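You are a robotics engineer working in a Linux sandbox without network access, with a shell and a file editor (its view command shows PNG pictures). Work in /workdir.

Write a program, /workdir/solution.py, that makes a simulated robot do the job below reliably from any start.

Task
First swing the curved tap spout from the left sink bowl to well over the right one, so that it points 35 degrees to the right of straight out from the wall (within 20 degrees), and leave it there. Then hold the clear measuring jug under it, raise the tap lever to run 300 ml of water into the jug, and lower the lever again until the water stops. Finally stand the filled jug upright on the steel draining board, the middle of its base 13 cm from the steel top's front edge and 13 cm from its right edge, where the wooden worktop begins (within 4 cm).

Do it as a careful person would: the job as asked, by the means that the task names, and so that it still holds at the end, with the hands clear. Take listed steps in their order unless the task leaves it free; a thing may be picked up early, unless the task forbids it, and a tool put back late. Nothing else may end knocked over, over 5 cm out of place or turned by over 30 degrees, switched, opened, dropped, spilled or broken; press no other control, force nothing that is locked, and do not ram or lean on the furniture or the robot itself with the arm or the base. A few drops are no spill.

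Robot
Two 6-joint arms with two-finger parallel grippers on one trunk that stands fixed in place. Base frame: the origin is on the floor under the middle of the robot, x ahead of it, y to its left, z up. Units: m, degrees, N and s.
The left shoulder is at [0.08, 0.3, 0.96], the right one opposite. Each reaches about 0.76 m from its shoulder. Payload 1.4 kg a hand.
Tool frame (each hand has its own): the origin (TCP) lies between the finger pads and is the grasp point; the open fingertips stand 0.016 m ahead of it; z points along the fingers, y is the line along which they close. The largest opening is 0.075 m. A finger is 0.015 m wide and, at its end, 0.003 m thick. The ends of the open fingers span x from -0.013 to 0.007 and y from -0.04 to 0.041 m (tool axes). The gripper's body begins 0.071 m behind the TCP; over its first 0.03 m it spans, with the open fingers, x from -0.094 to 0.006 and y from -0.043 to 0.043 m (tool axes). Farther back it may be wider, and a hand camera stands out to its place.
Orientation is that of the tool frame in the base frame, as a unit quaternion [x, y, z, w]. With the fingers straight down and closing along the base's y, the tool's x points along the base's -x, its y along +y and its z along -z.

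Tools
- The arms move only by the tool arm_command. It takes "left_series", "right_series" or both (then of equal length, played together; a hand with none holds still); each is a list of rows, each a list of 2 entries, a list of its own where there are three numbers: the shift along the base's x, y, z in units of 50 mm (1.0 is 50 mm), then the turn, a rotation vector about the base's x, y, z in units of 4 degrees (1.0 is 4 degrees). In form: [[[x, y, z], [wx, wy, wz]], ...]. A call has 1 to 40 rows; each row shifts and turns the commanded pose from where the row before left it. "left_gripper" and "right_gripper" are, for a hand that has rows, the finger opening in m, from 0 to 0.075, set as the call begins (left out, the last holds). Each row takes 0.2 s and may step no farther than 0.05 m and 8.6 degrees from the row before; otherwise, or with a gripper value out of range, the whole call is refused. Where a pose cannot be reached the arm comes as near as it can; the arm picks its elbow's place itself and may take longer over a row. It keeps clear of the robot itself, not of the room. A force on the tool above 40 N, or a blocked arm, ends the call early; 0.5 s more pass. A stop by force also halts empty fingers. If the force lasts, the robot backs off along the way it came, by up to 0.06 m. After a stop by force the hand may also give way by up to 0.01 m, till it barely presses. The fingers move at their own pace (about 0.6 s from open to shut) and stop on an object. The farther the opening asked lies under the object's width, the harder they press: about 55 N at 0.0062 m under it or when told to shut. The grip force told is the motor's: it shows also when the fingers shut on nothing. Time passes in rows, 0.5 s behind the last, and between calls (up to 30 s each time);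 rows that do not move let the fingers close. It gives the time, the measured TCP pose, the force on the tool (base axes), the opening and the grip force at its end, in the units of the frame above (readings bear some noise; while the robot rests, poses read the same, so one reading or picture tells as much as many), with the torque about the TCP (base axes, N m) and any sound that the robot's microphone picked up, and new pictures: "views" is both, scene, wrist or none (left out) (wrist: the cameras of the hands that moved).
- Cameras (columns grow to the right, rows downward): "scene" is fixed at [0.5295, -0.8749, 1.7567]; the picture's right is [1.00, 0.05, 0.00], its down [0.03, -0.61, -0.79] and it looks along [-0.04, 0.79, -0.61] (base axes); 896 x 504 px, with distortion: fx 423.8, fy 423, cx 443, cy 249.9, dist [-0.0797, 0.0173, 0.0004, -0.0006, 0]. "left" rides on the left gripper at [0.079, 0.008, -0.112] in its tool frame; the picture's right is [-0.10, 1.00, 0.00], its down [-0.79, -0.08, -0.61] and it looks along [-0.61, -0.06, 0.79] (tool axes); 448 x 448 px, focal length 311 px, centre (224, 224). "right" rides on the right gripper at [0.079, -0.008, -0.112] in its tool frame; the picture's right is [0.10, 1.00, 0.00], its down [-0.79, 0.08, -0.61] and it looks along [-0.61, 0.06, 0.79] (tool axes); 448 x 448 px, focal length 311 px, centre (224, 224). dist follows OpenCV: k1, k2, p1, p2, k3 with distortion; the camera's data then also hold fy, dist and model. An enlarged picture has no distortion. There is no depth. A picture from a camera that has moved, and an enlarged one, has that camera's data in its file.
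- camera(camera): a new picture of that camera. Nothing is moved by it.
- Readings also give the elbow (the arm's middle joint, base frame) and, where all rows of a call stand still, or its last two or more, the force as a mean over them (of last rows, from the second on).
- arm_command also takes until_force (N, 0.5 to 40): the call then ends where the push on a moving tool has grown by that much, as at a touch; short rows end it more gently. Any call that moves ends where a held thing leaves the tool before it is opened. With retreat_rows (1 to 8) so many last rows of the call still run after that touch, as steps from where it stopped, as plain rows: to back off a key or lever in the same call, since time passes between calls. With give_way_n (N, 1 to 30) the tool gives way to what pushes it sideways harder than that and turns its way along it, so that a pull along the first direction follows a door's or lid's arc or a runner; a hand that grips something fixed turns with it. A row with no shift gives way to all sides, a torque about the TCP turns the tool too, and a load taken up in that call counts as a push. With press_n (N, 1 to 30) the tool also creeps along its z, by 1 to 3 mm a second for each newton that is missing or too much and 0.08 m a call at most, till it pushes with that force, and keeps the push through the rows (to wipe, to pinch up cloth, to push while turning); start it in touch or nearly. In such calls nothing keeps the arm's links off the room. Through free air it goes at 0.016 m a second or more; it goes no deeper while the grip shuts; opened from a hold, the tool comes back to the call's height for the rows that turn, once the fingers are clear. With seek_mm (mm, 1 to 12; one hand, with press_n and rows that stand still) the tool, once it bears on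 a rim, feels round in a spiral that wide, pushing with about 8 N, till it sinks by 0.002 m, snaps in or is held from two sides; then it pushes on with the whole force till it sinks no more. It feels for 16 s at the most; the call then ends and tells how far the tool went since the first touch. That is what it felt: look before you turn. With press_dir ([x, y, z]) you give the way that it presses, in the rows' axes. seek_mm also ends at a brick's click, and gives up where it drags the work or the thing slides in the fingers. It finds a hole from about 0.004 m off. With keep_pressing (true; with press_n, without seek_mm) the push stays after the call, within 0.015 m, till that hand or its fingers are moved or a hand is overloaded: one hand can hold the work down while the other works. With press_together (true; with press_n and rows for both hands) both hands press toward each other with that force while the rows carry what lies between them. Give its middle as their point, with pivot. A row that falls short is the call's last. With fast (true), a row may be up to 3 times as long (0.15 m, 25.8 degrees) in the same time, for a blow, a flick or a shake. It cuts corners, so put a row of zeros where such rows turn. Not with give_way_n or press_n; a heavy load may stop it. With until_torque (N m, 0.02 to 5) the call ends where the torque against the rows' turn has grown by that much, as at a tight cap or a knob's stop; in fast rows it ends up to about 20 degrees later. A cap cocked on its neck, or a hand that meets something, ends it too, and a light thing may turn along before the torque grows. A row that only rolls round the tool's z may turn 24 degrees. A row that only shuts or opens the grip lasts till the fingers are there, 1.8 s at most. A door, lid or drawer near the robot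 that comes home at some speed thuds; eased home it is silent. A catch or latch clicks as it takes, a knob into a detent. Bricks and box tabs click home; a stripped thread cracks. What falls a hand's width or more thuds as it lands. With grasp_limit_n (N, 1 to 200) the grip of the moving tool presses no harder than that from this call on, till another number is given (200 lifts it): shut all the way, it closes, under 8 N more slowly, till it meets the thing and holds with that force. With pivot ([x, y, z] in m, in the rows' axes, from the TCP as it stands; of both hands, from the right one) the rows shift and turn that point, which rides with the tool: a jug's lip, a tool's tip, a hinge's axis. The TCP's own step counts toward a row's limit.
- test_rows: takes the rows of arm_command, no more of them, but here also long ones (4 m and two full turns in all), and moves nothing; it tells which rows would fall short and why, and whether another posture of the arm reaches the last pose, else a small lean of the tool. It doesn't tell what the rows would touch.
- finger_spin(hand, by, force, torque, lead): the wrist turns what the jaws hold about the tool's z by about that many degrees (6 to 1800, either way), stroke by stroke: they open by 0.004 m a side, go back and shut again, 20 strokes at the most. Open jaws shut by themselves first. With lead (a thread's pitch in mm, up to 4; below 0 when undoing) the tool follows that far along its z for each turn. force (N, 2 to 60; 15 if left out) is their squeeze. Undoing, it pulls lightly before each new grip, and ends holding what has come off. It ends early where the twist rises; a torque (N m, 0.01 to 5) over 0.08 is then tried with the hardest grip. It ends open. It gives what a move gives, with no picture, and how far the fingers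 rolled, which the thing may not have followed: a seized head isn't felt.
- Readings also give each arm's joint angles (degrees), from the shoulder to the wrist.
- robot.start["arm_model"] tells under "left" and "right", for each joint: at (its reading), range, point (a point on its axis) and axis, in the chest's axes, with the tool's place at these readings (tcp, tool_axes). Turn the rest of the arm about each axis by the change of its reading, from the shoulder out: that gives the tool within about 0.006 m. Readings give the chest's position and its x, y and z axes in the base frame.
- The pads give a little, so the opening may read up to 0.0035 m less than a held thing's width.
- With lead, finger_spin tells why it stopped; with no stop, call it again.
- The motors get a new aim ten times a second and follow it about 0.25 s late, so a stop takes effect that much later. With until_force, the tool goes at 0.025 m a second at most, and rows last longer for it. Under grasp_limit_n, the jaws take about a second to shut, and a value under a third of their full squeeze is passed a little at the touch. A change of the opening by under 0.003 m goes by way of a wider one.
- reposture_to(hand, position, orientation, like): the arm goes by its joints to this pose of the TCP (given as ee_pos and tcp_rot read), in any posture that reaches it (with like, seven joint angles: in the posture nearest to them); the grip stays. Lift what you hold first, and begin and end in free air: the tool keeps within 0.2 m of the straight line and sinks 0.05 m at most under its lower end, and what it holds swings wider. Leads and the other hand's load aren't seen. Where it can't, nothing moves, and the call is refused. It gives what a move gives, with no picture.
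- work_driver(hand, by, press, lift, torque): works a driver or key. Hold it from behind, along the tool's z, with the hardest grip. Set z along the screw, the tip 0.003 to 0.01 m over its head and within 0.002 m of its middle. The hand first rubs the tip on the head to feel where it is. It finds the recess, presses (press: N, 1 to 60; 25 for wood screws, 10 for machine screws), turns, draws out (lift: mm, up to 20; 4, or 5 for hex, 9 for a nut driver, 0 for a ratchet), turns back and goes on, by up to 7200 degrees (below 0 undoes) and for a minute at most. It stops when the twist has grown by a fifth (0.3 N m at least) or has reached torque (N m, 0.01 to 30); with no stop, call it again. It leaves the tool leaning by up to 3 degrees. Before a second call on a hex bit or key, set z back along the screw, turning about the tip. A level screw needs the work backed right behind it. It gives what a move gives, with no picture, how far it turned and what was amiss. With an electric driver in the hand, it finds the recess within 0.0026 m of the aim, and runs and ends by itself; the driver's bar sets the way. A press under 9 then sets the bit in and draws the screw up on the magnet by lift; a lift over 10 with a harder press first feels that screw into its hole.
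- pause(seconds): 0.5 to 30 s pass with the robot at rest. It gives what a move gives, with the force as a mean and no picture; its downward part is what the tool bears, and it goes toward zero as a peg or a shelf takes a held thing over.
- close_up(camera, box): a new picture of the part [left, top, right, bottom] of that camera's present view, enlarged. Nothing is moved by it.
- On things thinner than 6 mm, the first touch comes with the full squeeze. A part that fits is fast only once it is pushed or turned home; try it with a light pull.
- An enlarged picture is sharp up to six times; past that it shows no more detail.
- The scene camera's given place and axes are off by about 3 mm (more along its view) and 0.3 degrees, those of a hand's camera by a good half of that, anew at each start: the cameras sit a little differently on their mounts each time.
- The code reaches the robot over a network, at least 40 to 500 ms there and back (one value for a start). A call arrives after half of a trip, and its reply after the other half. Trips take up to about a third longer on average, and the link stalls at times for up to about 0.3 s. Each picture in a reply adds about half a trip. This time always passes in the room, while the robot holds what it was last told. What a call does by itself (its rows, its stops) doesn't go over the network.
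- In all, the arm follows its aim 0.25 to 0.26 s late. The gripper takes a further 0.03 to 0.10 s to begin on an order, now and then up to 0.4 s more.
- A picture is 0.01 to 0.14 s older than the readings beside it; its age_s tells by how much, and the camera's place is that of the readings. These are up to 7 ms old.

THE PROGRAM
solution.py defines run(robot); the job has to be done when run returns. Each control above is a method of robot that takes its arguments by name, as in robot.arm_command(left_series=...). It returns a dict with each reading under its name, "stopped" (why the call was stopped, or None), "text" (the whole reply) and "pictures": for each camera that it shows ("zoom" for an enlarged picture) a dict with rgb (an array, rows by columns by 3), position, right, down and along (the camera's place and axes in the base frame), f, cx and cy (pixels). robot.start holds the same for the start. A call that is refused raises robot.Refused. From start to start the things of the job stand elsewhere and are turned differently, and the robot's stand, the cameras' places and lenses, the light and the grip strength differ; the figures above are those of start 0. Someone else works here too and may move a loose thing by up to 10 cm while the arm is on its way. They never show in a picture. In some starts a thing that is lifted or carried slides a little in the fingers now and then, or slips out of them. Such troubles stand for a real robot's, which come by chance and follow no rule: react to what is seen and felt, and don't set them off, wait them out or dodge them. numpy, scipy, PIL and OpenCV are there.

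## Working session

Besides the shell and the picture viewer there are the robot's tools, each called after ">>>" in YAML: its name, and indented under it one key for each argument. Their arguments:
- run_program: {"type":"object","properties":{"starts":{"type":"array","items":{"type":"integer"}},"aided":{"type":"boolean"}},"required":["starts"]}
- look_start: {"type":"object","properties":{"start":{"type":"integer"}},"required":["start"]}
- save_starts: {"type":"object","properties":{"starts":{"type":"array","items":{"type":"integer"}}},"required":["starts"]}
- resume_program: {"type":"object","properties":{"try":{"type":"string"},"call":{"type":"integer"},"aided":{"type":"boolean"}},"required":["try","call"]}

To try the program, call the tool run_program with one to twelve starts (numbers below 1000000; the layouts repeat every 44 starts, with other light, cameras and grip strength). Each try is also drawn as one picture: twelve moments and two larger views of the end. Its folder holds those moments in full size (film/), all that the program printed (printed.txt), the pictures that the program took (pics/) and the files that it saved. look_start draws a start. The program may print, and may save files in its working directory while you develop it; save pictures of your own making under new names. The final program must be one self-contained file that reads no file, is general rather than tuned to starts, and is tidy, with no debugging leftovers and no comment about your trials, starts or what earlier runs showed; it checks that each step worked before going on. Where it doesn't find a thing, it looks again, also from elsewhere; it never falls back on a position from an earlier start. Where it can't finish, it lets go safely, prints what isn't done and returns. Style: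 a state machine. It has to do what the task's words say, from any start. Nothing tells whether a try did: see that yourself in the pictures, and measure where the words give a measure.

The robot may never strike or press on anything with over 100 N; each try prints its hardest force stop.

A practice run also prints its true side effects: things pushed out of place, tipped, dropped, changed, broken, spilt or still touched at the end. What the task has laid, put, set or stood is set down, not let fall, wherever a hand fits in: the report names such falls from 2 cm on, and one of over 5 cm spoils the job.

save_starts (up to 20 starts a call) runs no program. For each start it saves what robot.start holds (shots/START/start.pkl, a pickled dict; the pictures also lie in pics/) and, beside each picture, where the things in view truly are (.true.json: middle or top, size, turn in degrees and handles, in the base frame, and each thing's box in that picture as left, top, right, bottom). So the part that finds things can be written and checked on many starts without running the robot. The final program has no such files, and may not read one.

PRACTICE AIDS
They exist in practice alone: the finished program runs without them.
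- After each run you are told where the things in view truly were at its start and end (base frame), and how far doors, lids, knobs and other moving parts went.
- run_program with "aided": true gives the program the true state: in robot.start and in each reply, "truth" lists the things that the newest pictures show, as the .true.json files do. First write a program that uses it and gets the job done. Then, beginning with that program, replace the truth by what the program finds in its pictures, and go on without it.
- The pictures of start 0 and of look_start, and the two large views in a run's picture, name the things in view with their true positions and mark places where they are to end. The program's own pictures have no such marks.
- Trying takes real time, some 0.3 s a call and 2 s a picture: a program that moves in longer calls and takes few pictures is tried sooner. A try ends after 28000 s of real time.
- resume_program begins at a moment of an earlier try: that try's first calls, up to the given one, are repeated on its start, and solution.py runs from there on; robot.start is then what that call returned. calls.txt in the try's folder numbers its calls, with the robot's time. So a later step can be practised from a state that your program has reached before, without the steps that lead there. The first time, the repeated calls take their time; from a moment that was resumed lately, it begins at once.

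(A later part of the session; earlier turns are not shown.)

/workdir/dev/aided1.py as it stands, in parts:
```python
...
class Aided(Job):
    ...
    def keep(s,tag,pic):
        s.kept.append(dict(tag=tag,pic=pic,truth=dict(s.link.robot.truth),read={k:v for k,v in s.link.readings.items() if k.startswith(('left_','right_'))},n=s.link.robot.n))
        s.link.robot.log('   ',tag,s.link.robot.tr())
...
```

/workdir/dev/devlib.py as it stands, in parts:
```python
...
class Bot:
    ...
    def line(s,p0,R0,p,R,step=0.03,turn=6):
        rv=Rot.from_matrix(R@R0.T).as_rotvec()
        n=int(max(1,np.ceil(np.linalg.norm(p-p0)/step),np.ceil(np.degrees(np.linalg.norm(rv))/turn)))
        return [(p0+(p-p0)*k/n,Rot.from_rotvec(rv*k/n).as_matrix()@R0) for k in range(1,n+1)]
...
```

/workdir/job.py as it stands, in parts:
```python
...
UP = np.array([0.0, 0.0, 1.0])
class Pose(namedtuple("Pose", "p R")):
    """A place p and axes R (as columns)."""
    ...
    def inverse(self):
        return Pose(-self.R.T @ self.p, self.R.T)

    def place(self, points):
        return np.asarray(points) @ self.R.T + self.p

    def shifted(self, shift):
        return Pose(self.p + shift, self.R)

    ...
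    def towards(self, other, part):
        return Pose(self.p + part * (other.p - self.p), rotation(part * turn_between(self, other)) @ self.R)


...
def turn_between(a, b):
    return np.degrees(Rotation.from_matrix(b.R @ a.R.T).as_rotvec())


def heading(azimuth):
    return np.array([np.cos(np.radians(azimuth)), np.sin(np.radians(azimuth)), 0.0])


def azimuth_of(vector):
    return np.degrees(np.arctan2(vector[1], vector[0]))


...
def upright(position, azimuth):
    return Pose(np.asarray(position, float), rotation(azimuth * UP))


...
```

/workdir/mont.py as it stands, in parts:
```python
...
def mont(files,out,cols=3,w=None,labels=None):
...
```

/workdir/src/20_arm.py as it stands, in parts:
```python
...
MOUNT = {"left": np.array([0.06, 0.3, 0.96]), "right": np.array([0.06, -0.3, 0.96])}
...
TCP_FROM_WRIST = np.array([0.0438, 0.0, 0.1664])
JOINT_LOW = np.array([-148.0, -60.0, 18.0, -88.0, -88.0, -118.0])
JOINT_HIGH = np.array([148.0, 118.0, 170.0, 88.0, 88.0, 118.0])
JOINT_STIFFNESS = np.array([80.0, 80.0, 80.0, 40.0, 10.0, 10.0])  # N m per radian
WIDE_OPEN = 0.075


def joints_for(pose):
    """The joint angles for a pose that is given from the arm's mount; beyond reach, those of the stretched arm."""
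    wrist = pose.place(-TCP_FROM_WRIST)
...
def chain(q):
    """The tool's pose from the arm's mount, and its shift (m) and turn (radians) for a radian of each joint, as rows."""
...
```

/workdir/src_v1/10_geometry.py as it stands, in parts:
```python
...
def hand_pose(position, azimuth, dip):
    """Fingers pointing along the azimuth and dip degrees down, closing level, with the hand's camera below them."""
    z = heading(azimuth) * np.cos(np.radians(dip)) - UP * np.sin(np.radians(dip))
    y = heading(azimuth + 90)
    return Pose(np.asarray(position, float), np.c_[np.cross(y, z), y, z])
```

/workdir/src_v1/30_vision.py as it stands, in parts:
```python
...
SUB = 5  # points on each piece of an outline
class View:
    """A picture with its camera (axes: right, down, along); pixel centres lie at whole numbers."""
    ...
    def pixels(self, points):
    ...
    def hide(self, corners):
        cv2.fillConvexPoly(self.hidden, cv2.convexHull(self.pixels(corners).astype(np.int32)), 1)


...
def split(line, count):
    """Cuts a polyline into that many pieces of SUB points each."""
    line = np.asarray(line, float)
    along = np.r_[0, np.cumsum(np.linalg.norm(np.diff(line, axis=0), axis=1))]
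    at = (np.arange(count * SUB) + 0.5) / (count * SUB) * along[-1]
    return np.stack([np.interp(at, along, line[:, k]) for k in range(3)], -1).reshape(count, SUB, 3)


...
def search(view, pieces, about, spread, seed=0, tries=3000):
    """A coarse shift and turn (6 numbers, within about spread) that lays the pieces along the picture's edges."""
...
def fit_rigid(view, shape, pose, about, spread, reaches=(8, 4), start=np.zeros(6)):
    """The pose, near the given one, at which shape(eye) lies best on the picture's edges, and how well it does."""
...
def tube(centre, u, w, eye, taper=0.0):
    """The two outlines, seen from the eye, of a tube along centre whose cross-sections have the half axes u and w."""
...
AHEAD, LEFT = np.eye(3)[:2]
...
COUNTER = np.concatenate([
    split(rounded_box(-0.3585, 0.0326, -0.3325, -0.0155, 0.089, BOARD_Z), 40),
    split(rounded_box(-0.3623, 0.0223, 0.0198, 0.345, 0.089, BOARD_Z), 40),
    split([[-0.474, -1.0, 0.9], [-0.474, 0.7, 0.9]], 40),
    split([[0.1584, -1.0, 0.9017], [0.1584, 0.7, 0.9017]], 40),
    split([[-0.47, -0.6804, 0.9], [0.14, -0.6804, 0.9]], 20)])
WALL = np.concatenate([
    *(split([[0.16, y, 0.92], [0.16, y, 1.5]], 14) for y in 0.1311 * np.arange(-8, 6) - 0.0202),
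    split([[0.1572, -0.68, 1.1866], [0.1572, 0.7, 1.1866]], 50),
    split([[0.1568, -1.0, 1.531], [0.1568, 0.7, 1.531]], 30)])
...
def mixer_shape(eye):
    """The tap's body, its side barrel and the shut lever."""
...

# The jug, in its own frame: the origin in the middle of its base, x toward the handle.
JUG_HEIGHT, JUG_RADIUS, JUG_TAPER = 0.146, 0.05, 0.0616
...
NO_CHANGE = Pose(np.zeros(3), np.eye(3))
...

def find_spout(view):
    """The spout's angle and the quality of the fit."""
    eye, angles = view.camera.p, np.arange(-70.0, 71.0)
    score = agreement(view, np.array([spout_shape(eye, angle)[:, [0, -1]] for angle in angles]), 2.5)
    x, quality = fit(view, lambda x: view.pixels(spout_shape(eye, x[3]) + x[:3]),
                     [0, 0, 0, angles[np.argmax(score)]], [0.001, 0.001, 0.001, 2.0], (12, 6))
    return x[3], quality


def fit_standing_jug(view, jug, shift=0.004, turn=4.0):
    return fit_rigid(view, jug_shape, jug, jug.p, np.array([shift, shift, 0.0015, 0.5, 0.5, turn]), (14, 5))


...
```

```bash
cd /workdir && cat >> src/20_arm.py <<'E'


class Trouble(Exception):
    """A step that can't be done."""


class Link:
    """The robot, with its newest readings."""

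    def __init__(self, robot):
        self.robot, self.readings = robot, robot.start

    def call(self, control, **arguments):
        reply = getattr(self.robot, control)(**arguments)
        if "left_ee_pos" in reply:
            self.readings = reply
        return reply


class Arm:
    """One arm. Its poses are those that the hand truly has in the sink's frame, as far as its camera has shown."""

    def __init__(self, link, side, sink):
        self.link, self.side = link, side
        self.mount = MOUNT[side] - sink
        self.offsets = np.zeros(6)  # the true joint angles less those read
        self.load = None  # a weight (N) and its centre in the tool frame
        self.told = self.read_joints

    def reading(self, name):
        return self.link.readings[f"{self.side}_{name}"]

    @property
    def gap(self):
        return self.reading("finger_gap")

    @property
    def read_pose(self):
        return Pose(np.array(self.reading("ee_pos")), Rotation.from_quat(self.reading("tcp_rot")).as_matrix())

    @property
    def read_joints(self):
        return joints_for(self.read_pose.shifted(-MOUNT[self.side]))

    @property
    def pose(self):
        return self.pose_at(self.read_joints)

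    @property
    def aim(self):
        """Where the hand would be if its joints had no friction."""
        return self.pose_at(self.told + self.sag(self.told + self.sag(self.told)))

    def pose_at(self, q):
        return chain(q + self.offsets)[0].shifted(self.mount)

    def joints(self, pose):
        return joints_for(pose.shifted(-self.mount)) - self.offsets

    def sag(self, q):
        """How far the load bends the soft joints."""
        if self.load is None:
            return np.zeros(6)
        (tool, motion), (weight, centre) = chain(q + self.offsets), self.load
        return np.degrees(motion @ np.r_[-weight * UP, np.cross(tool.R @ centre, -weight * UP)] / JOINT_STIFFNESS)

    def order_for(self, pose):
        q = self.joints(pose)
        return q - self.sag(q)

    def bearing(self, point):
        return azimuth_of(point - self.mount)

    def ease(self, pose):
        """How far inside its range the arm is at this pose, in degrees; below zero it can't be reached."""
        q, wrist = self.joints(pose), pose.place(-TCP_FROM_WRIST) - self.mount
        stretch = q[2] + self.offsets[2] - JOINT_LOW[2]
        return min((q - JOINT_LOW).min(), (JOINT_HIGH - q).min(), stretch, 400 * (np.hypot(*wrist[:2]) - 0.13))

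    def learn(self, seen):
        """Changes the offsets and the mount as little as explains that the hand was seen at this pose."""
        doubt = np.r_[np.full(6, np.radians(2.0)), np.full(3, 0.005)]
        for _ in range(3):
            motion = np.r_[chain(self.read_joints + self.offsets)[1], np.eye(6)[:3]].T * doubt
            miss = np.r_[seen.p - self.pose.p, np.radians(turn_between(self.pose, seen))]
            change = doubt * np.linalg.lstsq(motion, miss, rcond=None)[0]
            self.offsets, self.mount = self.offsets + np.degrees(change[:6]), self.mount + change[6:]

    def follow(self, orders, grip=None, **options):
        """Plays the joint angles as rows. Tells whether it got through them all."""
        if grip is not None:
            options[f"{self.side}_gripper"] = grip
        for first in range(0, len(orders), 40):
            part = [self.told, *np.clip(orders[first:first + 40], JOINT_LOW, JOINT_HIGH)]
            poses = [chain(q)[0] for q in part]
            rows = [[((b.p - a.p) / 0.05).tolist(), (turn_between(a, b) / 4).tolist()] for a, b in zip(poses, poses[1:])]
            reply = self.link.call("arm_command", **{f"{self.side}_series": rows}, **options)
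            self.told = part[-1]
            if reply["stopped"] or any("out of reach" in name for name in reply):
                self.told = self.read_joints
                return False
        return True

    def trace(self, order_at, step, **options):
        """Follows the joint angles order_at(0..1) from where the arm was told to be, at up to step m a row."""
        lag = self.told - order_at(0.0)
        probe = [chain(order_at(t) + (1 - t) * lag)[0] for t in np.linspace(0, 1, 21)]
        length = 20 * max(max(np.linalg.norm(b.p - a.p), 0.005 * np.linalg.norm(turn_between(a, b)))
                          for a, b in zip(probe, probe[1:]))
        times = np.linspace(0, 1, int(1.3 * length / step) + 3)[1:]
        eased = times - 0.3 * np.sin(2 * np.pi * times) / (2 * np.pi)
        return self.follow([order_at(t) + (1 - t) * lag for t in eased], **options)

    def move(self, pose_at, step, **options):
        return self.trace(lambda t: self.order_for(pose_at(t)), step, **options)

    def glide(self, pose, step=0.025, **options):
        """Takes the tool to the pose along a straight line."""
        start = self.aim
        return self.move(lambda t: start.towards(pose, t), step, **options)

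    def swing(self, pose, step=0.035, **options):
        """Takes the tool to the pose with all joints turning evenly."""
        return self.trace(lambda t, end=self.order_for(pose): end, step, **options)

    def settle(self, pose, within=0.004):
        """Asks for more until the tool, which friction holds back, is at the pose. Tells how far off it stays."""
        for _ in range(3):
            if not within < np.linalg.norm(pose.p - self.pose.p) < 0.05:
                break
            self.trace(lambda t, end=self.told + self.joints(pose) - self.read_joints: end, 0.02)
        return np.linalg.norm(pose.p - self.pose.p)

    def set_grip(self, opening):
        self.follow([self.told] * 3, grip=opening)

    def view(self, box=None):
        """A new picture of the hand's camera, or of a part of it, with the hand itself left out."""
        if box is None:
            picture = self.link.call("camera", camera=self.side)["pictures"][self.side]
        else:
            picture = self.link.call("close_up", camera=self.side, box=box)["pictures"]["zoom"]
        view, hand = View(picture, self.pose @ self.read_pose.inverse()), self.pose
        for side in 1, -1:
            view.hide(hand.place((FINGER + [0, self.gap / 2, 0]) * [1, side, 1]))
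        view.hide(hand.place(GRIPPER_FACE))
        return view
E
python3 - <<'E'
import re
s=open('/workdir/src/20_arm.py').read()
s=s.replace('''WIDE_OPEN = 0.075
''','''WIDE_OPEN = 0.075
FINGER = np.array([[0.008, 0, 0.017], [0.008, 0.004, 0.017], [-0.013, 0, 0.017], [0.007, 0.026, -0.056],
                   [0.007, 0, -0.07], [0.007, 0.026, -0.07], [-0.09, 0, -0.07]])
GRIPPER_FACE = np.array([[0.007, y, z] for y in (-0.1, 0.1) for z in (-0.062, -0.12)])
''')
open('/workdir/src/20_arm.py','w').write(s)
s=open('/workdir/src/30_vision.py').read()
s=s.replace('''        cv2.fillConvexPoly(self.hidden, cv2.convexHull(self.pixels(corners).astype(np.int32)), 1)
''','''        hull = cv2.convexHull(self.pixels(corners).astype(np.int32))
        cv2.fillConvexPoly(self.hidden, hull, 1)
        cv2.polylines(self.hidden, [hull], True, 1, int(self.focal[0] / 45))
''')
s=s.replace('''# The jug, in its own frame''','''def kitchen_shape(eye):
    riser = tube(np.outer([1.0, 1.17], UP), 0.0106 * AHEAD, 0.0106 * LEFT, eye)
    return np.concatenate([COUNTER, WALL, mixer_shape(eye), *(split(line, 10) for line in riser)])


# The jug, in its own frame''')
s=s.replace('''def find_spout(view):''','''def find_hand(view, hand, shift, turn, search_seed=None):
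    """The pose of the hand whose camera took this view, within about shift and turn of the given one, and the quality."""
    spread, start = np.repeat([shift, turn], 3), np.zeros(6)
    if search_seed is not None:
        start = search(view, kitchen_shape(view.camera.p), hand.p, spread, search_seed)
    kitchen, quality = fit_rigid(view, kitchen_shape, NO_CHANGE, hand.p, spread, (12, 4), start)
    view.camera = kitchen.inverse() @ view.camera
    return kitchen.inverse() @ hand, quality


def find_spout(view):''')
open('/workdir/src/30_vision.py','w').write(s)
E
mv src/40_job.py src_v1/40_job_old.py; python3 build.py
cat > dev/tools.py <<'E'
import os; os.environ['OMP_NUM_THREADS']='1'; os.environ['OPENBLAS_NUM_THREADS']='1'
import sys; sys.path.insert(0,'/workdir')
from job import *
from mont import mont
import pickle,glob,time
from multiprocessing import Pool
cv2.setNumThreads(1)
np.set_printoptions(suppress=True,linewidth=200)
def draw(pic,uv=None,im=None,col=(0,0,255),gain=1,r=1.0):
    if im is None:
        im=np.ascontiguousarray(pic['rgb'][...,::-1])
        if gain!=1: im=np.clip((im.astype(float)-np.median(im))*gain+120,0,255).astype(np.uint8)
    if uv is not None:
      for p in (uv[:,SUB//2] if uv.ndim==3 else uv):
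        if np.all(np.abs(p)<5000): cv2.circle(im,(int(round(p[0]*16)),int(round(p[1]*16))),int(16*r),col,-1,cv2.LINE_AA,4)
    return im
def kept(run): return pickle.load(open(f'/workdir/runs/{run}/kept.pkl','rb'))
class Fake:
    def __init__(s,k): s.set(k)
    def set(s,k): s.readings=k['read']; s.pic=k['pic']
    def call(s,*a,**k): return {'pictures':{'left':s.pic,'right':s.pic,'zoom':s.pic}}
def tap_of(k): return np.array(k['truth']['tap spout']['pivot'])*[1,1,0]
def jug_of(k):
    j=k['truth']['measuring jug']; return upright(np.array([*j['centre'][:2],0.897])-0.0135*heading(j['yaw'])-tap_of(k),j['yaw'])
def outline(v,shape,P): return v.pixels(P.place(shape(P.inverse().place(v.camera.p))))
E
cat > t16.py <<'E'
import sys; sys.path.insert(0,'dev')
from tools import *
def f(run):
    K=kept(run); L=Fake(K[0]); o=tap_of(K[0]); arms={s:Arm(L,n,o) for s,n in(('L','left'),('R','right'))}; out=run+'\n'; first={'L':1,'R':1}
    for k in K:
        if k['tag'][0] not in 'LR': continue
        h=k['tag'][0]; a=arms[h]; L.set(k); v=a.view(); t=time.time(); P=a.pose
        S,q=find_hand(v,P,0.015,3.5,0) if first[h] else find_hand(v,P,0.006,1.0); first[h]=0
        a.learn(S); an,qs=find_spout(v)
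        out+=f"  {k['tag']} {P.p.round(2)} dip {-np.degrees(np.arcsin(P.R[2,2])):.0f} d={((S.p-P.p)*1000).round()} {turn_between(P,S).round(1)} q {q:.2f} {time.time()-t:.1f}s spout {an-k['truth']['tap spout']['now']:.1f} q {qs:.2f}\n"
    return out+str([(a.offsets.round(1),((a.mount+o-MOUNT[a.side])*1000).round()) for a in arms.values()])
with Pool(2) as p:
    for o in p.map(f,[f'015_start{i}' for i in(1,3,7,8)]): print(o)
E
python3 t16.py
```

```text
015_start1
  L1 [-0.28  0.1   1.15] dip 46 d=[-11.  10.  46.] [  1.1 -12.4   1.9] q 0.23 2.7s spout 0.1 q 0.12
  L2 [-0.25  0.12  1.21] dip -19 d=[-1. -4. -8.] [-2.7  3.6 -0.8] q 0.29 0.5s spout 8.7 q 0.13
  L3 [-0.27 -0.01  1.21] dip -19 d=[-8. -3. -8.] [-1.5  1.1 -0.3] q 0.38 0.5s spout 8.0 q 0.12
  L4 [-0.24  0.1   1.15] dip 13 d=[ 12.   4. -15.] [1.2 0.1 0. ] q 0.29 0.6s spout 1.0 q 0.13
  L5 [-0.15  0.09  1.1 ] dip -5 d=[-6. -4. -5.] [-0.7 -0.4 -0.3] q 0.38 0.5s spout -0.2 q 0.23
  L6 [-0.33  0.09  1.1 ] dip -2 d=[1. 4. 9.] [ 0.1 -0.2 -0. ] q 0.34 0.6s spout 0.7 q 0.17
  L7 [-0.32  0.1   1.1 ] dip 15 d=[ 5.  6. -8.] [ 1.   0.7 -0.5] q 0.27 0.7s spout 31.8 q 0.13
  R1 [-0.3  -0.35  1.14] dip 40 d=[-7. -2.  3.] [-0.4 -0.7  0.3] q 0.20 2.8s spout -1.2 q 0.15
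  R2 [-0.43 -0.4   1.14] dip 25 d=[2. 1. 2.] [-0.2 -0.2  0.6] q 0.25 0.9s spout -3.1 q 0.13
  R3 [-0.29 -0.22  1.13] dip 22 d=[ 2. -1. -5.] [-0.   0.3  0.1] q 0.25 0.8s spout -3.1 q 0.13
  R4 [-0.24 -0.19  1.03] dip 21 d=[-2.  1.  1.] [-0.4  0.2  0.3] q 0.23 0.8s spout -1.2 q 0.13
  R5 [-0.2  -0.15  1.01] dip 12 d=[ 4. -1. -4.] [ 0.2 -0.3 -0.2] q 0.24 0.9s spout -0.8 q 0.12
[(array([ 2. , -2.5, -0.8, -3.3, -2.5, -2.2]), array([-16.,  -1., -13.])), (array([-0.1,  0.1,  0. , -0.3,  0.5, -1.3]), array([-1., -2., -2.]))]
015_start3
  L1 [-0.28  0.1   1.15] dip 44 d=[4. 2. 3.] [ 1.1  0.5 -0.2] q 0.20 3.4s spout -2.4 q 0.08
  L2 [-0.21  0.12  1.16] dip -9 d=[-8. -1. -3.] [-0.1 -0.4 -0.4] q 0.32 0.6s spout -0.3 q 0.20
  L3 [-0.24 -0.02  1.16] dip -9 d=[-4. -1.  1.] [0.3 0.1 0.2] q 0.32 0.7s spout -0.0 q 0.19
  L4 [-0.2  0.1  1.1] dip 20 d=[-1.  1. -2.] [-0.2  0.2  0.4] q 0.25 0.8s spout 0.0 q 0.12
  L5 [-0.12  0.08  1.06] dip 2 d=[ 2.  1. -2.] [ 0.   0.  -0.3] q 0.28 0.8s spout 0.3 q 0.15
  L6 [-0.3   0.1   1.07] dip 5 d=[-2.  0.  1.] [-0.1 -0.2  0.3] q 0.30 0.8s spout 0.6 q 0.15
  L7 [-0.3   0.1   1.07] dip 20 d=[0. 0. 2.] [-0.1 -0.  -0. ] q 0.24 0.9s spout 59.0 q 0.14
  R1 [-0.3  -0.35  1.14] dip 40 d=[-2.  0. 14.] [ 0.5 -3.4 -1.3] q 0.22 3.5s spout 94.1 q 0.12
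  R2 [-0.42 -0.4   1.15] dip 22 d=[-5. -3.  7.] [ 0.  -0.1 -0.3] q 0.25 1.0s spout -8.4 q 0.17
  R3 [-0.29 -0.23  1.14] dip 19 d=[-3.  8. -7.] [ 0.1 -0.1 -0. ] q 0.22 0.9s spout -2.0 q 0.14
  R4 [-0.25 -0.19  1.05] dip 18 d=[-4. -1. -1.] [-0.3  0.1  0. ] q 0.23 0.9s spout -2.0 q 0.15
  R5 [-0.21 -0.15  1.03] dip 8 d=[-2.  2. -4.] [ 0.2 -0.2 -0. ] q 0.24 0.8s spout -1.0 q 0.13
[(array([-0.3, -0.6,  0.8,  0. ,  0.9,  0.7]), array([-0., -1.,  3.])), (array([ 0.5, -2.6,  1.3, -2.8, -1.3,  1.6]), array([-9.,  2., -7.]))]
015_start7
  L1 [-0.28  0.1   1.15] dip 44 d=[-3.  3.  1.] [-1.8  2.   1.5] q 0.20 3.0s spout -0.1 q 0.12
  L2 [-0.21  0.12  1.15] dip -8 d=[-0. -3. -4.] [-0.1 -0.1 -0.6] q 0.31 0.7s spout 0.0 q 0.20
  L3 [-0.24 -0.02  1.15] dip -9 d=[-0.  3. -0.] [ 0.1 -0.1  0.2] q 0.30 0.5s spout 0.0 q 0.19
  L4 [-0.2  0.1  1.1] dip 21 d=[-4. -3. -1.] [-0.  -0.1  0.3] q 0.23 0.8s spout 1.0 q 0.14
  L5 [-0.13  0.08  1.05] dip 2 d=[ 5.  1. -1.] [ 0.1  0.2 -0.2] q 0.28 0.7s spout 0.0 q 0.17
  L6 [-0.3   0.1   1.07] dip 6 d=[-2.  1. -1.] [ 0.  -0.2  0.4] q 0.28 0.8s spout 1.0 q 0.16
  L7 [-0.31  0.1   1.06] dip 20 d=[1. 2. 3.] [-0.1  0.1 -0.2] q 0.23 0.9s spout 36.3 q 0.13
  R1 [-0.3  -0.35  1.14] dip 40 d=[-5.  1. -2.] [-0.   1.2  1.1] q 0.20 3.3s spout -25.0 q 0.11
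  R2 [-0.42 -0.4   1.14] dip 26 d=[ 3.  3. -0.] [ 0.1 -0.4  0.6] q 0.25 1.1s spout -12.8 q 0.15
  R3 [-0.29 -0.22  1.11] dip 24 d=[ 1. -5. -5.] [-0.6  0.3 -0.2] q 0.23 0.7s spout -1.0 q 0.12
  R4 [-0.25 -0.19  1.02] dip 23 d=[-1.  1.  2.] [-0.5  0.1 -0.4] q 0.22 0.8s spout 1.2 q 0.15
  R5 [-0.21 -0.15  0.99] dip 14 d=[ 6. -3. -2.] [-0.  -0.1  0.6] q 0.22 0.8s spout -1.0 q 0.13
[(array([ 0.6,  0.1,  0.4,  0.8, -1.1, -2. ]), array([1., 1., 2.])), (array([-0.4,  0.9, -0.3,  1.5,  1.4, -1.8]), array([ 4., -1.,  2.]))]
015_start8
  L1 [-0.28  0.1   1.15] dip 45 d=[1. 2. 0.] [ 0.7  1.3 -1.1] q 0.22 3.3s spout -3.0 q 0.10
  L2 [-0.21  0.12  1.15] dip -8 d=[-3. -4. -6.] [ 0.2 -0.7 -0.3] q 0.33 0.6s spout 0.0 q 0.22
  L3 [-0.24 -0.02  1.15] dip -9 d=[2. 2. 3.] [0.6 0.  0.3] q 0.33 0.7s spout 0.3 q 0.20
  L4 [-0.2  0.1  1.1] dip 20 d=[-5. -2. -0.] [-0.6  0.4  0.4] q 0.25 0.9s spout 3.6 q 0.12
  L5 [-0.12  0.08  1.05] dip 3 d=[ 4.  1. -1.] [ 0.1  0.3 -0.2] q 0.28 0.7s spout 1.1 q 0.17
  L6 [-0.29  0.1   1.07] dip 6 d=[-3.  0. -0.] [ 0.  -0.1  0.3] q 0.29 0.7s spout 1.0 q 0.16
  L7 [-0.3   0.1   1.07] dip 21 d=[ 0. -0. -0.] [-0.3 -0.2 -0.2] q 0.24 0.8s spout 58.7 q 0.15
  R1 [-0.3  -0.35  1.14] dip 40 d=[ -1.  -2. -13.] [ 0.6  4.4 -1.3] q 0.21 3.4s spout 96.8 q 0.08
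  R2 [-0.42 -0.4   1.13] dip 29 d=[-1.  4. -3.] [0.1 0.  0.2] q 0.25 1.0s spout 86.6 q 0.14
  R3 [-0.29 -0.22  1.1 ] dip 26 d=[ 3. -7.  0.] [-0.2  0.  -0.1] q 0.24 0.7s spout -2.0 q 0.13
  R4 [-0.24 -0.2   1.01] dip 25 d=[1. 1. 5.] [-0.5  0.3 -0.2] q 0.22 0.7s spout -3.8 q 0.13
  R5 [-0.2  -0.16  0.98] dip 17 d=[ 5. -0. -1.] [ 0.2 -0.1  0.4] q 0.22 0.8s spout -1.0 q 0.15
[(array([ 0. ,  0. ,  0.8,  0. , -0.6,  1.2]), array([1., 0., 2.])), (array([-0.7,  1.8, -0.6,  3. ,  0.4,  1. ]), array([7., 2., 5.]))]
```

```bash
cd /workdir && cat > t17.py <<'E'
import sys; sys.path.insert(0,'dev')
from tools import *
HG=hand_pose([0.0645,0,0.088],180,22)
def f(run):
    K=kept(run); L=Fake(K[0]); o=tap_of(K[0]); a=Arm(L,'right',o); out=run+'\n'; first=1; held=None; ims=[]; keep=[]
    for k in K:
        tag=k['tag']
        if tag in('scene','spout','board','before lever','at lever') or 'zoom' in tag: continue
        L.set(k); v=a.view(); t=time.time(); P=a.pose; S,q=P,0
        if tag!='calm':
            S,q=find_hand(v,P,0.015,3.5,0) if first else find_hand(v,P,0.006,1.0); first=0
            a.learn(S)
        out+=f"  {tag:14} {P.p.round(2)} d={((S.p-P.p)*1000).round()} {turn_between(P,S).round(1)} q {q:.2f}"
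        G=jug_of(k)
        if tag in('open',): held=None
        if tag in('above rim','before handle','at handle','back','end','gripped','pinched','open','turned') or (tag=='lifted' and held is None):
            if tag in('lifted','turned'): out+='\n'; continue
            J,qj=fit_standing_jug(v,G,0.008); out+=f" jug {((J.p-G.p)*1000).round()} {turn_between(G,J).round(1)} q {qj:.2f}"
            if tag=='gripped': held=S.inverse()@J
        else:
            J,qj=fit_rigid(v,jug_shape,S@held,S.p,np.array([0.003]*3+[1.5]*3),(14,5)); held=S.inverse()@J; g=held.inverse()
            out+=f" grip {(g.p*1000).round(1)} {turn_between(HG,g).round(1)} q {qj:.2f} tilt {np.degrees(J.R[:2,2]).round(1)} truth {k['truth']['measuring jug']['tilt']} {k['truth']['measuring jug']['foot_top_z']} {J.p[2]:.3f}"
            keep.append((tag,v,J,k['pic']))
        out+='\n'
        if tag in('above rim','before handle','gripped','under settled','calm','above goal','back'): ims.append(draw(k['pic'],outline(v,jug_shape,J),r=0.8))
    pickle.dump(keep,open(f'dev/held_{run}.pkl','wb'))
    return out,ims
with Pool(2) as p:
    R=p.map(f,['013_start4','013_start6'])
    for o,ims in R: print(o)
    mont(R[0][1][:4]+R[0][1][-4:]+R[1][1][:2]+R[1][1][-3:-1],'v/a.png',4)
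E
python3 t17.py
```

```text
013_start4
  above rim      [-0.36 -0.6   1.1 ] d=[-5.  5. -5.] [ 2.7  0.4 -0.7] q 0.20 jug [-3. -1. -2.] [-0.1  0.1  1.1] q 0.19
  pinched        [-0.36 -0.59  1.02] d=[ 1.  1. -0.] [ 0.1  0.2 -0.1] q 0.18 jug [-6.  1. -2.] [-0.2 -0.3  2.4] q 0.12
  lifted         [-0.36 -0.59  1.04] d=[ 4. -2.  0.] [0.1 0.1 0.4] q 0.19
  turned         [-0.37 -0.57  1.04] d=[ 0. -1.  0.] [ 0.1 -0.2 -0.4] q 0.31
  before handle  [-0.47 -0.52  0.98] d=[ 2.  2. -3.] [ 0.3 -0.1 -0.8] q 0.28 jug [6. 1. 2.] [-0.1  0.1  1.3] q 0.15
  at handle      [-0.4  -0.52  0.98] d=[-2. -3.  1.] [-0.1  0.2  0.1] q 0.29 jug [ 0. -3. -0.] [ 0.2 -0.4  0.3] q 0.19
  gripped        [-0.4  -0.53  0.98] d=[0. 0. 0.] [0. 0. 0.] q 0.31 jug [ 1. -2.  0.] [ 0.6 -0.2 -3.4] q 0.13
  lifted         [-0.4  -0.52  1.  ] d=[ 0.  2. -1.] [-0.1  0.1  0. ] q 0.30 grip [72.6  4.8 76.7] [-0.1 -0.7  8.4] q 0.14 tilt [ 2.4 -4.4] truth 4 [0.914, 1.072] 0.923
  under          [-0.18 -0.12  0.96] d=[-5. -0.  3.] [-1.7 -0.2 -0.3] q 0.24 grip [73.2  3.5 76. ] [-0.9  0.6  6.7] q 0.18 tilt [4.4 2.8] truth 3 [0.873, 1.027] 0.879
  under settled  [-0.17 -0.12  0.97] d=[ 0.  0. -0.] [-0.  -0.1  0. ] q 0.24 grip [73.1  3.6 75.7] [-0.7  0.6  6.7] q 0.16 tilt [1.9 1.4] truth 0 [0.889, 1.034] 0.891
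  filled         [-0.17 -0.12  0.97] d=[ 2. -2.  0.] [-0.2  0.1  0.3] q 0.15 grip [73.2  2.1 77.8] [-1.7  0.5  4.8] q 0.17 tilt [1.6 2.5] truth 0 [0.888, 1.034] 0.889
  calm           [-0.17 -0.12  0.97] d=[0. 0. 0.] [0. 0. 0.] q 0.00 grip [73.7  0.8 78.5] [-1.5  0.1  4. ] q 0.15 tilt [1.3 2.2] truth 0 [0.887, 1.033] 0.888
  filled         [-0.17 -0.12  0.97] d=[0. 0. 0.] [0. 0. 0.] q 0.15 grip [73.7  0.6 77.5] [-1.3  1.2  3.9] q 0.20 tilt [3.3 2.9] truth 1 [0.881, 1.03] 0.883
  calm           [-0.17 -0.12  0.97] d=[0. 0. 0.] [0. 0. 0.] q 0.00 grip [75.2 -0.8 77.4] [-1.1  1.8  3. ] q 0.17 tilt [4. 3.] truth 1 [0.88, 1.03] 0.882
  filled         [-0.17 -0.12  0.96] d=[-1.  1. -1.] [ 0.2  0.  -0.1] q 0.15 grip [75.3 -1.9 77.3] [-1.1  1.6  2.3] q 0.20 tilt [4.1 2.7] truth 2 [0.878, 1.028] 0.880
  calm           [-0.18 -0.12  0.96] d=[0. 0. 0.] [0. 0. 0.] q 0.00 grip [74.6 -2.3 78.2] [-1.2  0.6  1.9] q 0.15 tilt [3.2 2.5] truth 2 [0.877, 1.028] 0.880
  filled         [-0.18 -0.12  0.96] d=[0. 0. 0.] [0. 0. 0.] q 0.15 grip [75.1 -2.5 77.6] [-0.4  1.4  2.1] q 0.20 tilt [4.5 2.2] truth 2 [0.875, 1.027] 0.878
  calm           [-0.18 -0.12  0.96] d=[0. 0. 0.] [0. 0. 0.] q 0.00 grip [74.3 -2.8 78.7] [-0.8 -0.1  1.9] q 0.14 tilt [3.  1.9] truth 2 [0.875, 1.026] 0.878
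  over           [-0.24 -0.15  1.01] d=[-3.  1.  1.] [-0.3  0.2 -0. ] q 0.22 grip [74.5 -2.8 76.8] [-1.3  2.1  2. ] q 0.17 tilt [6.5 4.3] truth 4 [0.914, 1.072] 0.922
  above goal     [-0.41 -0.5   1.01] d=[ 6.  2. -1.] [ 0.6 -1.1  0.7] q 0.26 grip [72.6 -0.7 77.6] [-0.4  0.4  3.9] q 0.14 tilt [ 4.2 -0.5] truth 3 [0.925, 1.08] 0.931
  down           [-0.4  -0.5   0.98] d=[ 2. -1.  2.] [ 0.2 -0.2 -0.1] q 0.24 grip [73.   0.3 77.2] [-1.5  0.6  3.8] q 0.13 tilt [ 2.8 -0.9] truth 1 [0.896, 1.044] 0.899
  open           [-0.4  -0.5   0.98] d=[ 2. -2.  0.] [0.1 0.  0. ] q 0.21 jug [ 5. -5.  1.] [-0.  -0.5 -1.3] q 0.15
  back           [-0.44 -0.45  0.98] d=[-2.  2. -1.] [-0.8 -0.1 -0.5] q 0.24 jug [ 1. -2. -0.] [-0.   0.3  0.1] q 0.17
  end            [-0.44 -0.45  1.11] d=[ 2.  1. -4.] [-0.2 -0.4 -0.2] q 0.31 jug [ 1.  2. -3.] [-0.3 -0.1 -0.6] q 0.14

013_start6
  before handle  [-0.38 -0.49  0.99] d=[-7. -1. 22.] [-3.2 -5.6  0.3] q 0.28 jug [ 1.  1. -0.] [-0.3  0.3  0.7] q 0.16
  at handle      [-0.32 -0.48  1.01] d=[-1.  1. -3.] [-0.1  0.2 -0.1] q 0.27 jug [0. 1. 0.] [ 0.6 -0.1 -0.1] q 0.21
  gripped        [-0.32 -0.48  1.01] d=[0. 0. 0.] [0. 0. 0.] q 0.27 jug [ 1. -0.  1.] [-0.4 -0.4 -0.3] q 0.17
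  lifted         [-0.32 -0.48  1.03] d=[ 3.  1. -1.] [ 0.   0.1 -0.1] q 0.28 grip [ 71.3   0.6 116.8] [ 3.1  4.2 -0.5] q 0.19 tilt [ 1.8 -0.5] truth 3 [0.911, 1.066] 0.915
  under          [-0.18 -0.12  1.01] d=[ -9.   9. -17.] [-1.1  0.3  0.3] q 0.24 grip [ 71.    0.2 115.9] [ 2.9  4.7 -0.9] q 0.17 tilt [2.6 0.6] truth 3 [0.867, 1.023] 0.872
  under settled  [-0.18 -0.11  1.  ] d=[-0.  0. -2.] [ 0.1 -0.1 -0. ] q 0.24 grip [ 71.9   0.3 115.5] [ 3.   4.8 -1. ] q 0.17 tilt [-0.3 -1.5] truth 1 [0.888, 1.036] 0.889
  filled         [-0.18 -0.11  1.  ] d=[ 2.  3. -0.] [ 0.  -0.1 -0. ] q 0.15 grip [ 71.3   0.4 115. ] [ 2.3  5.2 -0.9] q 0.19 tilt [-0.1 -0.7] truth 1 [0.886, 1.033] 0.887
  calm           [-0.18 -0.1   1.  ] d=[0. 0. 0.] [0. 0. 0.] q 0.00 grip [ 70.1  -0.1 115.8] [ 2.5  5.4 -1. ] q 0.21 tilt [ 0.2 -0.7] truth 1 [0.886, 1.033] 0.885
  filled         [-0.18 -0.1   1.  ] d=[ 1. -1.  0.] [ 0.  -0.2  0.1] q 0.14 grip [ 70.9   0.8 115.9] [ 2.3  5.8 -1. ] q 0.19 tilt [1.1 0.1] truth 1 [0.876, 1.027] 0.878
  calm           [-0.18 -0.1   0.99] d=[0. 0. 0.] [0. 0. 0.] q 0.00 grip [ 71.   -0.  114.1] [ 2.5  6.1 -1.1] q 0.21 tilt [2.3 0.8] truth 2 [0.867, 1.02] 0.872
  filled         [-0.18 -0.1   0.99] d=[-1. -1. -1.] [-0.2  0.1 -0. ] q 0.16 grip [ 70.8  -0.  113.8] [ 2.2  6.2 -0.8] q 0.18 tilt [2.4 1.2] truth 3 [0.866, 1.02] 0.870
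  calm           [-0.18 -0.11  0.99] d=[0. 0. 0.] [0. 0. 0.] q 0.00 grip [ 70.   -0.2 115.7] [ 2.5  5.6 -0.9] q 0.21 tilt [2.2 0.6] truth 3 [0.865, 1.02] 0.868
  filled         [-0.18 -0.11  0.98] d=[0. 0. 0.] [0. 0. 0.] q 0.16 grip [ 71.4   0.  113.9] [ 1.9  6.5 -0.8] q 0.18 tilt [2.9 1.7] truth 3 [0.863, 1.018] 0.867
  calm           [-0.18 -0.11  0.98] d=[0. 0. 0.] [0. 0. 0.] q 0.00 grip [ 69.9  -0.5 115.7] [ 2.6  5.9 -0.9] q 0.21 tilt [2.7 0.9] truth 3 [0.862, 1.018] 0.866
  over           [-0.25 -0.15  1.03] d=[-1.  1.  5.] [-0.2  0.4 -0.1] q 0.21 grip [ 69.8   0.3 116.6] [ 2.2  6.5 -0.8] q 0.14 tilt [4.8 2.5] truth 5 [0.905, 1.066] 0.911
  above goal     [-0.43 -0.54  1.02] d=[ -3. -10.  12.] [ 0.8 -1.3 -0.1] q 0.24 grip [ 68.8  -0.5 117.1] [ 1.9  5.6 -1. ] q 0.15 tilt [3.3 0.9] truth 5 [0.912, 1.071] 0.913
  down           [-0.43 -0.56  1.01] d=[-1. -0.  5.] [-0.4 -0.3 -0.1] q 0.31 grip [ 69.3  -0.3 116.7] [ 2.4  6.  -0.9] q 0.16 tilt [0.1 2.5] truth 3 [0.895, 1.05] 0.900
  open           [-0.43 -0.56  1.01] d=[0. 0. 0.] [0. 0. 0.] q 0.30 jug [-3. -2. -1.] [ 0.1 -0.1 -2. ] q 0.19
  back           [-0.5  -0.57  1.  ] d=[-1.  1.  2.] [ 0.1 -0.3 -0.1] q 0.29 jug [2. 4. 2.] [ 0.1  0.5 -0.2] q 0.18
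  end            [-0.5  -0.56  1.13] d=[ 3. -7. -2.] [ 0.1 -0.2 -0. ] q 0.33 jug [-1.  3. -1.] [ 0.6  0.  -2.5] q 0.17
```

View /workdir/v/a.png

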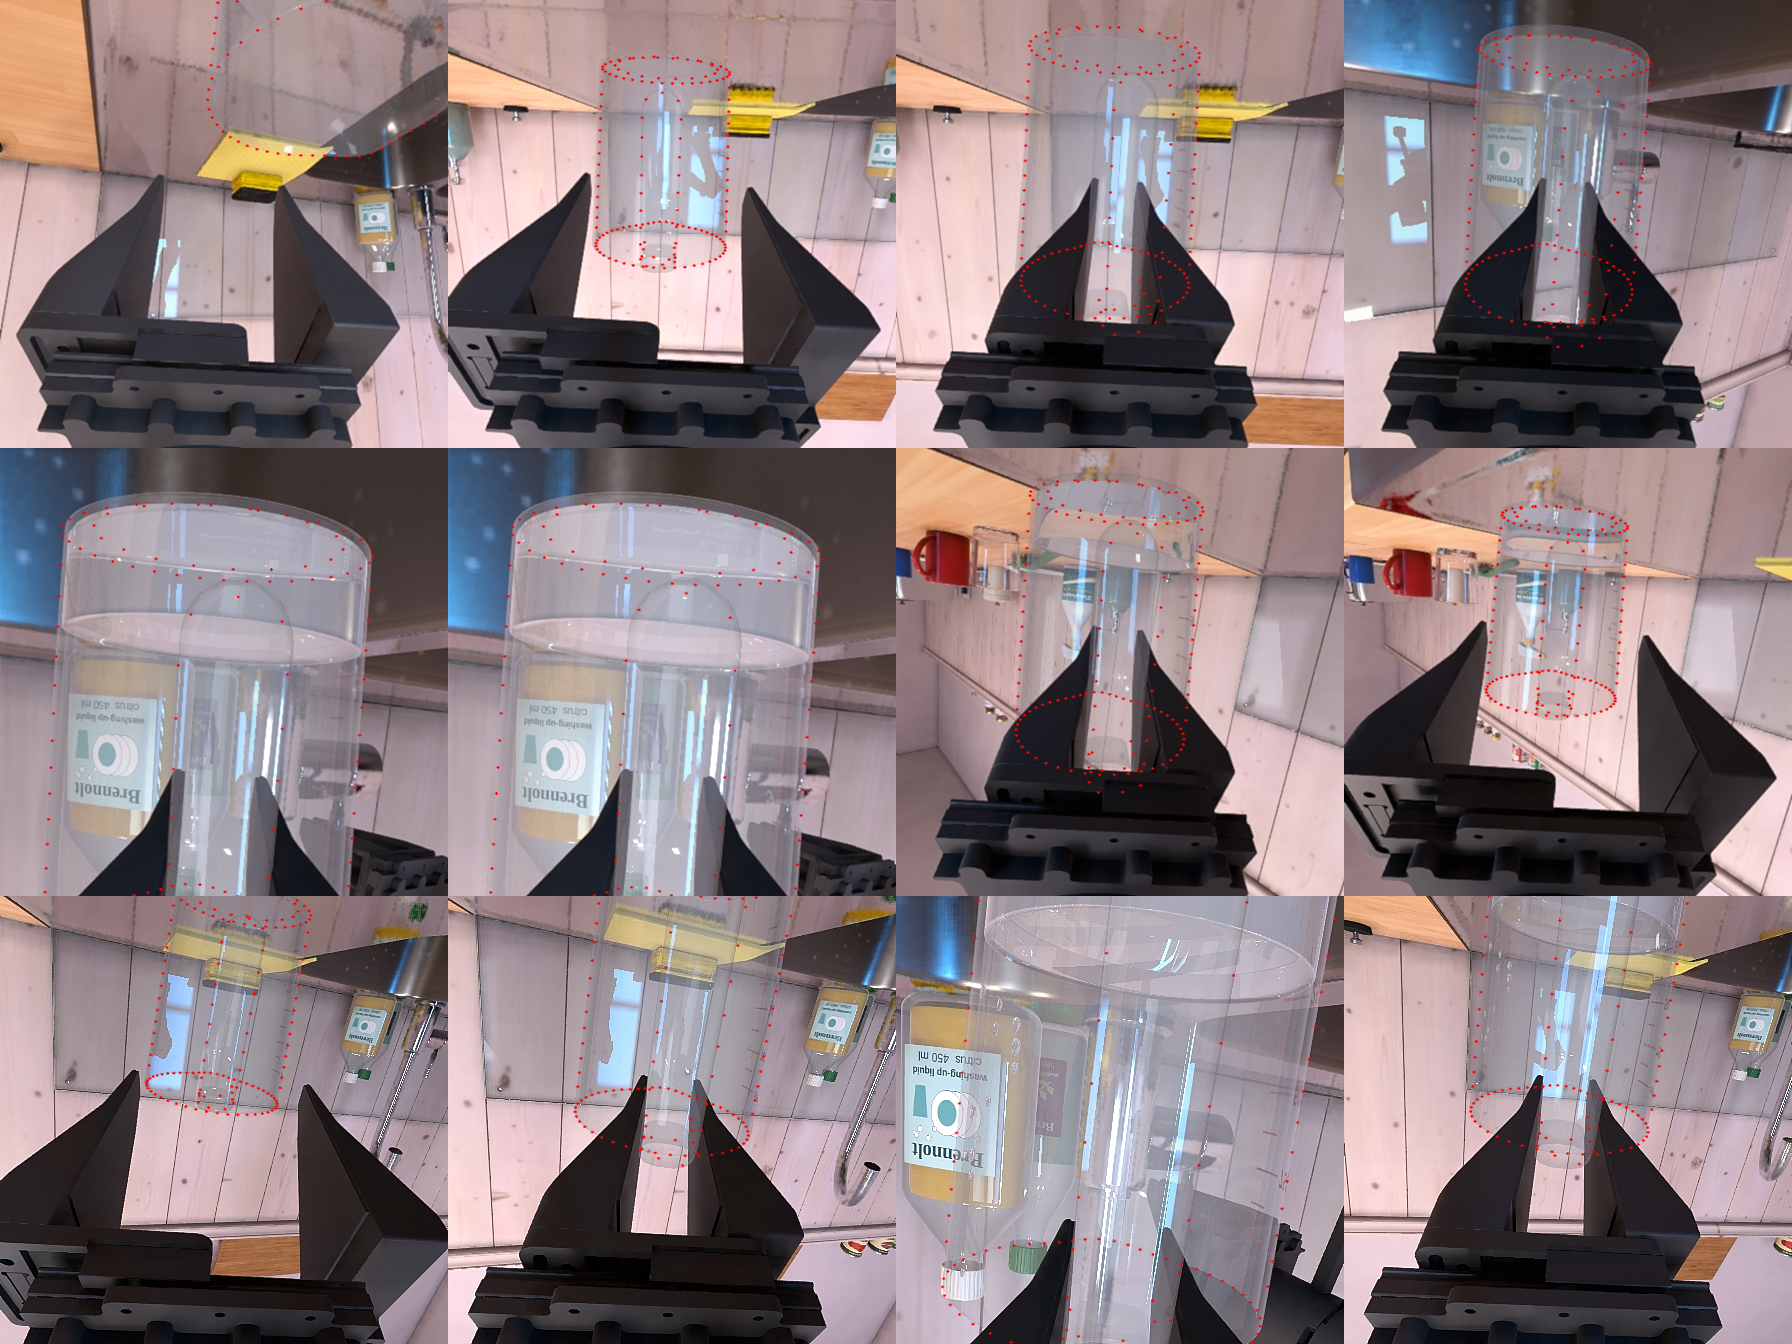

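```bash
cd /workdir && grep -h -o "{'[^}]*}" runs/01[0-3]*/log.txt | sed 's/[0-9.-]\+/N/g' | sort | uniq -c | sort -rn | head -12; grep -n "fill\|stand_jug\|take_jug\|hold_under" runs/013_start4/log.txt | cut -c1-230 | head -40
```

```text
   1437 {'stops so far': 'N, the hardest at N N'}
      1 {'stops so far': 'N, the hardest at N N', 'stopped in row N (left hand)': 'the force on the tool passed its limit at N N (the readings are from after the stop); the commanded pose is now the measured one'}
39:#29 t=55.6 take_jug/swing r at=[ 0.322 -0.447  1.114] err=[ 0  0 -1] rot=[ 0.1  0.3 -0.3] F=[2.2, -1.5, 4.9] gap=0.075  
40:#30 t=57.9 take_jug/glide r at=[ 0.321 -0.448  0.989] err=[-1 -1  4] rot=[-0.5 -0.3 -0.1] F=[-1.4, 0.4, 2.0] gap=0.075  
41:#31 take_jug/snap camera
43:#32 t=60.5 take_jug/glide r at=[ 0.388 -0.447  0.982] err=[-4  2 -3] rot=[0.4 0.3 0. ] F=[-2.9, 1.7, -0.7] gap=0.075  
44:#33 t=61.6 take_jug/settle r at=[ 0.394 -0.449  0.986] err=[-2  2 -3] rot=[0.2 0.1 0.2] F=[-3.2, 1.1, 1.8] gap=0.075  
45:#34 take_jug/snap camera
47:#35 t=63.6 take_jug/set_grip r at=[ 0.394 -0.45   0.987] err=[-2  1 -2] rot=[0.1 0.1 0.2] F=[-2.0, -0.4, 0.5] gap=0.0181  
48:#36 take_jug/snap camera
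50:#37 take_jug/snap/zoom close_up
52:#38 t=66.1 take_jug/glide r at=[ 0.388 -0.447  1.012] err=[ -5   3 -20] rot=[ 2.1  3.2 -0.5] F=[0.5, 0.3, -4.2] gap=0.0181  
53:#39 take_jug/snap camera
55:#40 t=72.9 hold_under_spout/carry r at=[ 0.551 -0.073  1.023] err=[ -7  -5 -17] rot=[-1.4  2.7 -0.3] F=[-4.5, -3.0, -3.2] gap=0.0181  
56:#41 t=75.8 hold_under_spout/carry r at=[ 0.613 -0.043  0.972] err=[ -9  -6 -19] rot=[-1.7  3.5 -0.1] F=[-6.5, -3.5, -2.1] gap=0.0181  
57:#42 hold_under_spout/snap camera
59:#43 t=77.1 hold_under_spout/settle r at=[ 0.621 -0.038  0.98 ] err=[ -8  -5 -18] rot=[-1.7  3.3 -0.2] F=[-2.4, -2.5, -1.1] gap=0.0181  
60:#44 hold_under_spout/snap camera
62:#45 hold_under_spout/snap/zoom close_up
73:#53 t=94.4 fill/run_water l at=[0.797 0.134 1.019] err=[2 5 8] rot=[-3.9 -0.1  1. ] F=[13.8, -2.6, 0.8] gap=0.0082  
74:#54 fill/snap camera
75:    filled jug [0.675, -0.019, 0.961] yaw -157.0 tilt 0 foot 0.888 spout 35.8 lever -0.0 mixer knob -0.5
76:#55 fill pause
77:#56 fill/snap close_up
79:#57 t=100.2 fill/run_water l at=[0.797 0.134 1.019] err=[2 5 8] rot=[-3.9 -0.2  1.1] F=[11.5, -2.6, 2.4] gap=0.0082  
80:#58 fill/snap camera
81:    filled jug [0.673, -0.02, 0.955] yaw -157.0 tilt 1 foot 0.881 spout 35.8 lever -0.0 mixer knob -0.9
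82:#59 fill pause
83:#60 fill/snap close_up
85:#61 t=105.0 fill/run_water l at=[0.798 0.134 1.018] err=[3 5 7] rot=[-4.  -0.2  1.1] F=[0.8, 0.8, 1.8] gap=0.0082  
86:#62 fill/snap camera
87:    filled jug [0.672, -0.021, 0.953] yaw -157.0 tilt 2 foot 0.878 spout 35.8 lever -0.0 mixer knob -1.1
88:#63 fill pause
89:#64 fill/snap close_up
91:#65 t=109.7 fill/run_water l at=[0.797 0.134 1.019] err=[2 5 7] rot=[-4.  -0.4  1.4] F=[7.5, -1.0, 2.7] gap=0.0082  
92:#66 fill/snap camera
93:    filled jug [0.671, -0.021, 0.951] yaw -157.0 tilt 2 foot 0.875 spout 35.8 lever -0.0 mixer knob -0.9
94:#67 fill pause
95:#68 fill/snap close_up
101:#73 t=125.2 stand_jug/carry r at=[ 0.552 -0.07   1.017] err=[-10  -4 -47] rot=[-3.5  7.3 -0. ] F=[8.3, 4.5, -3.3] gap=0.0187  
102:#74 stand_jug/snap camera
104:#75 t=131.7 stand_jug/carry r at=[ 0.39  -0.421  1.021] err=[ -6   7 -26] rot=[0.9 6.2 2.2] F=[2.7, 1.5, -1.0] gap=0.0187  
```

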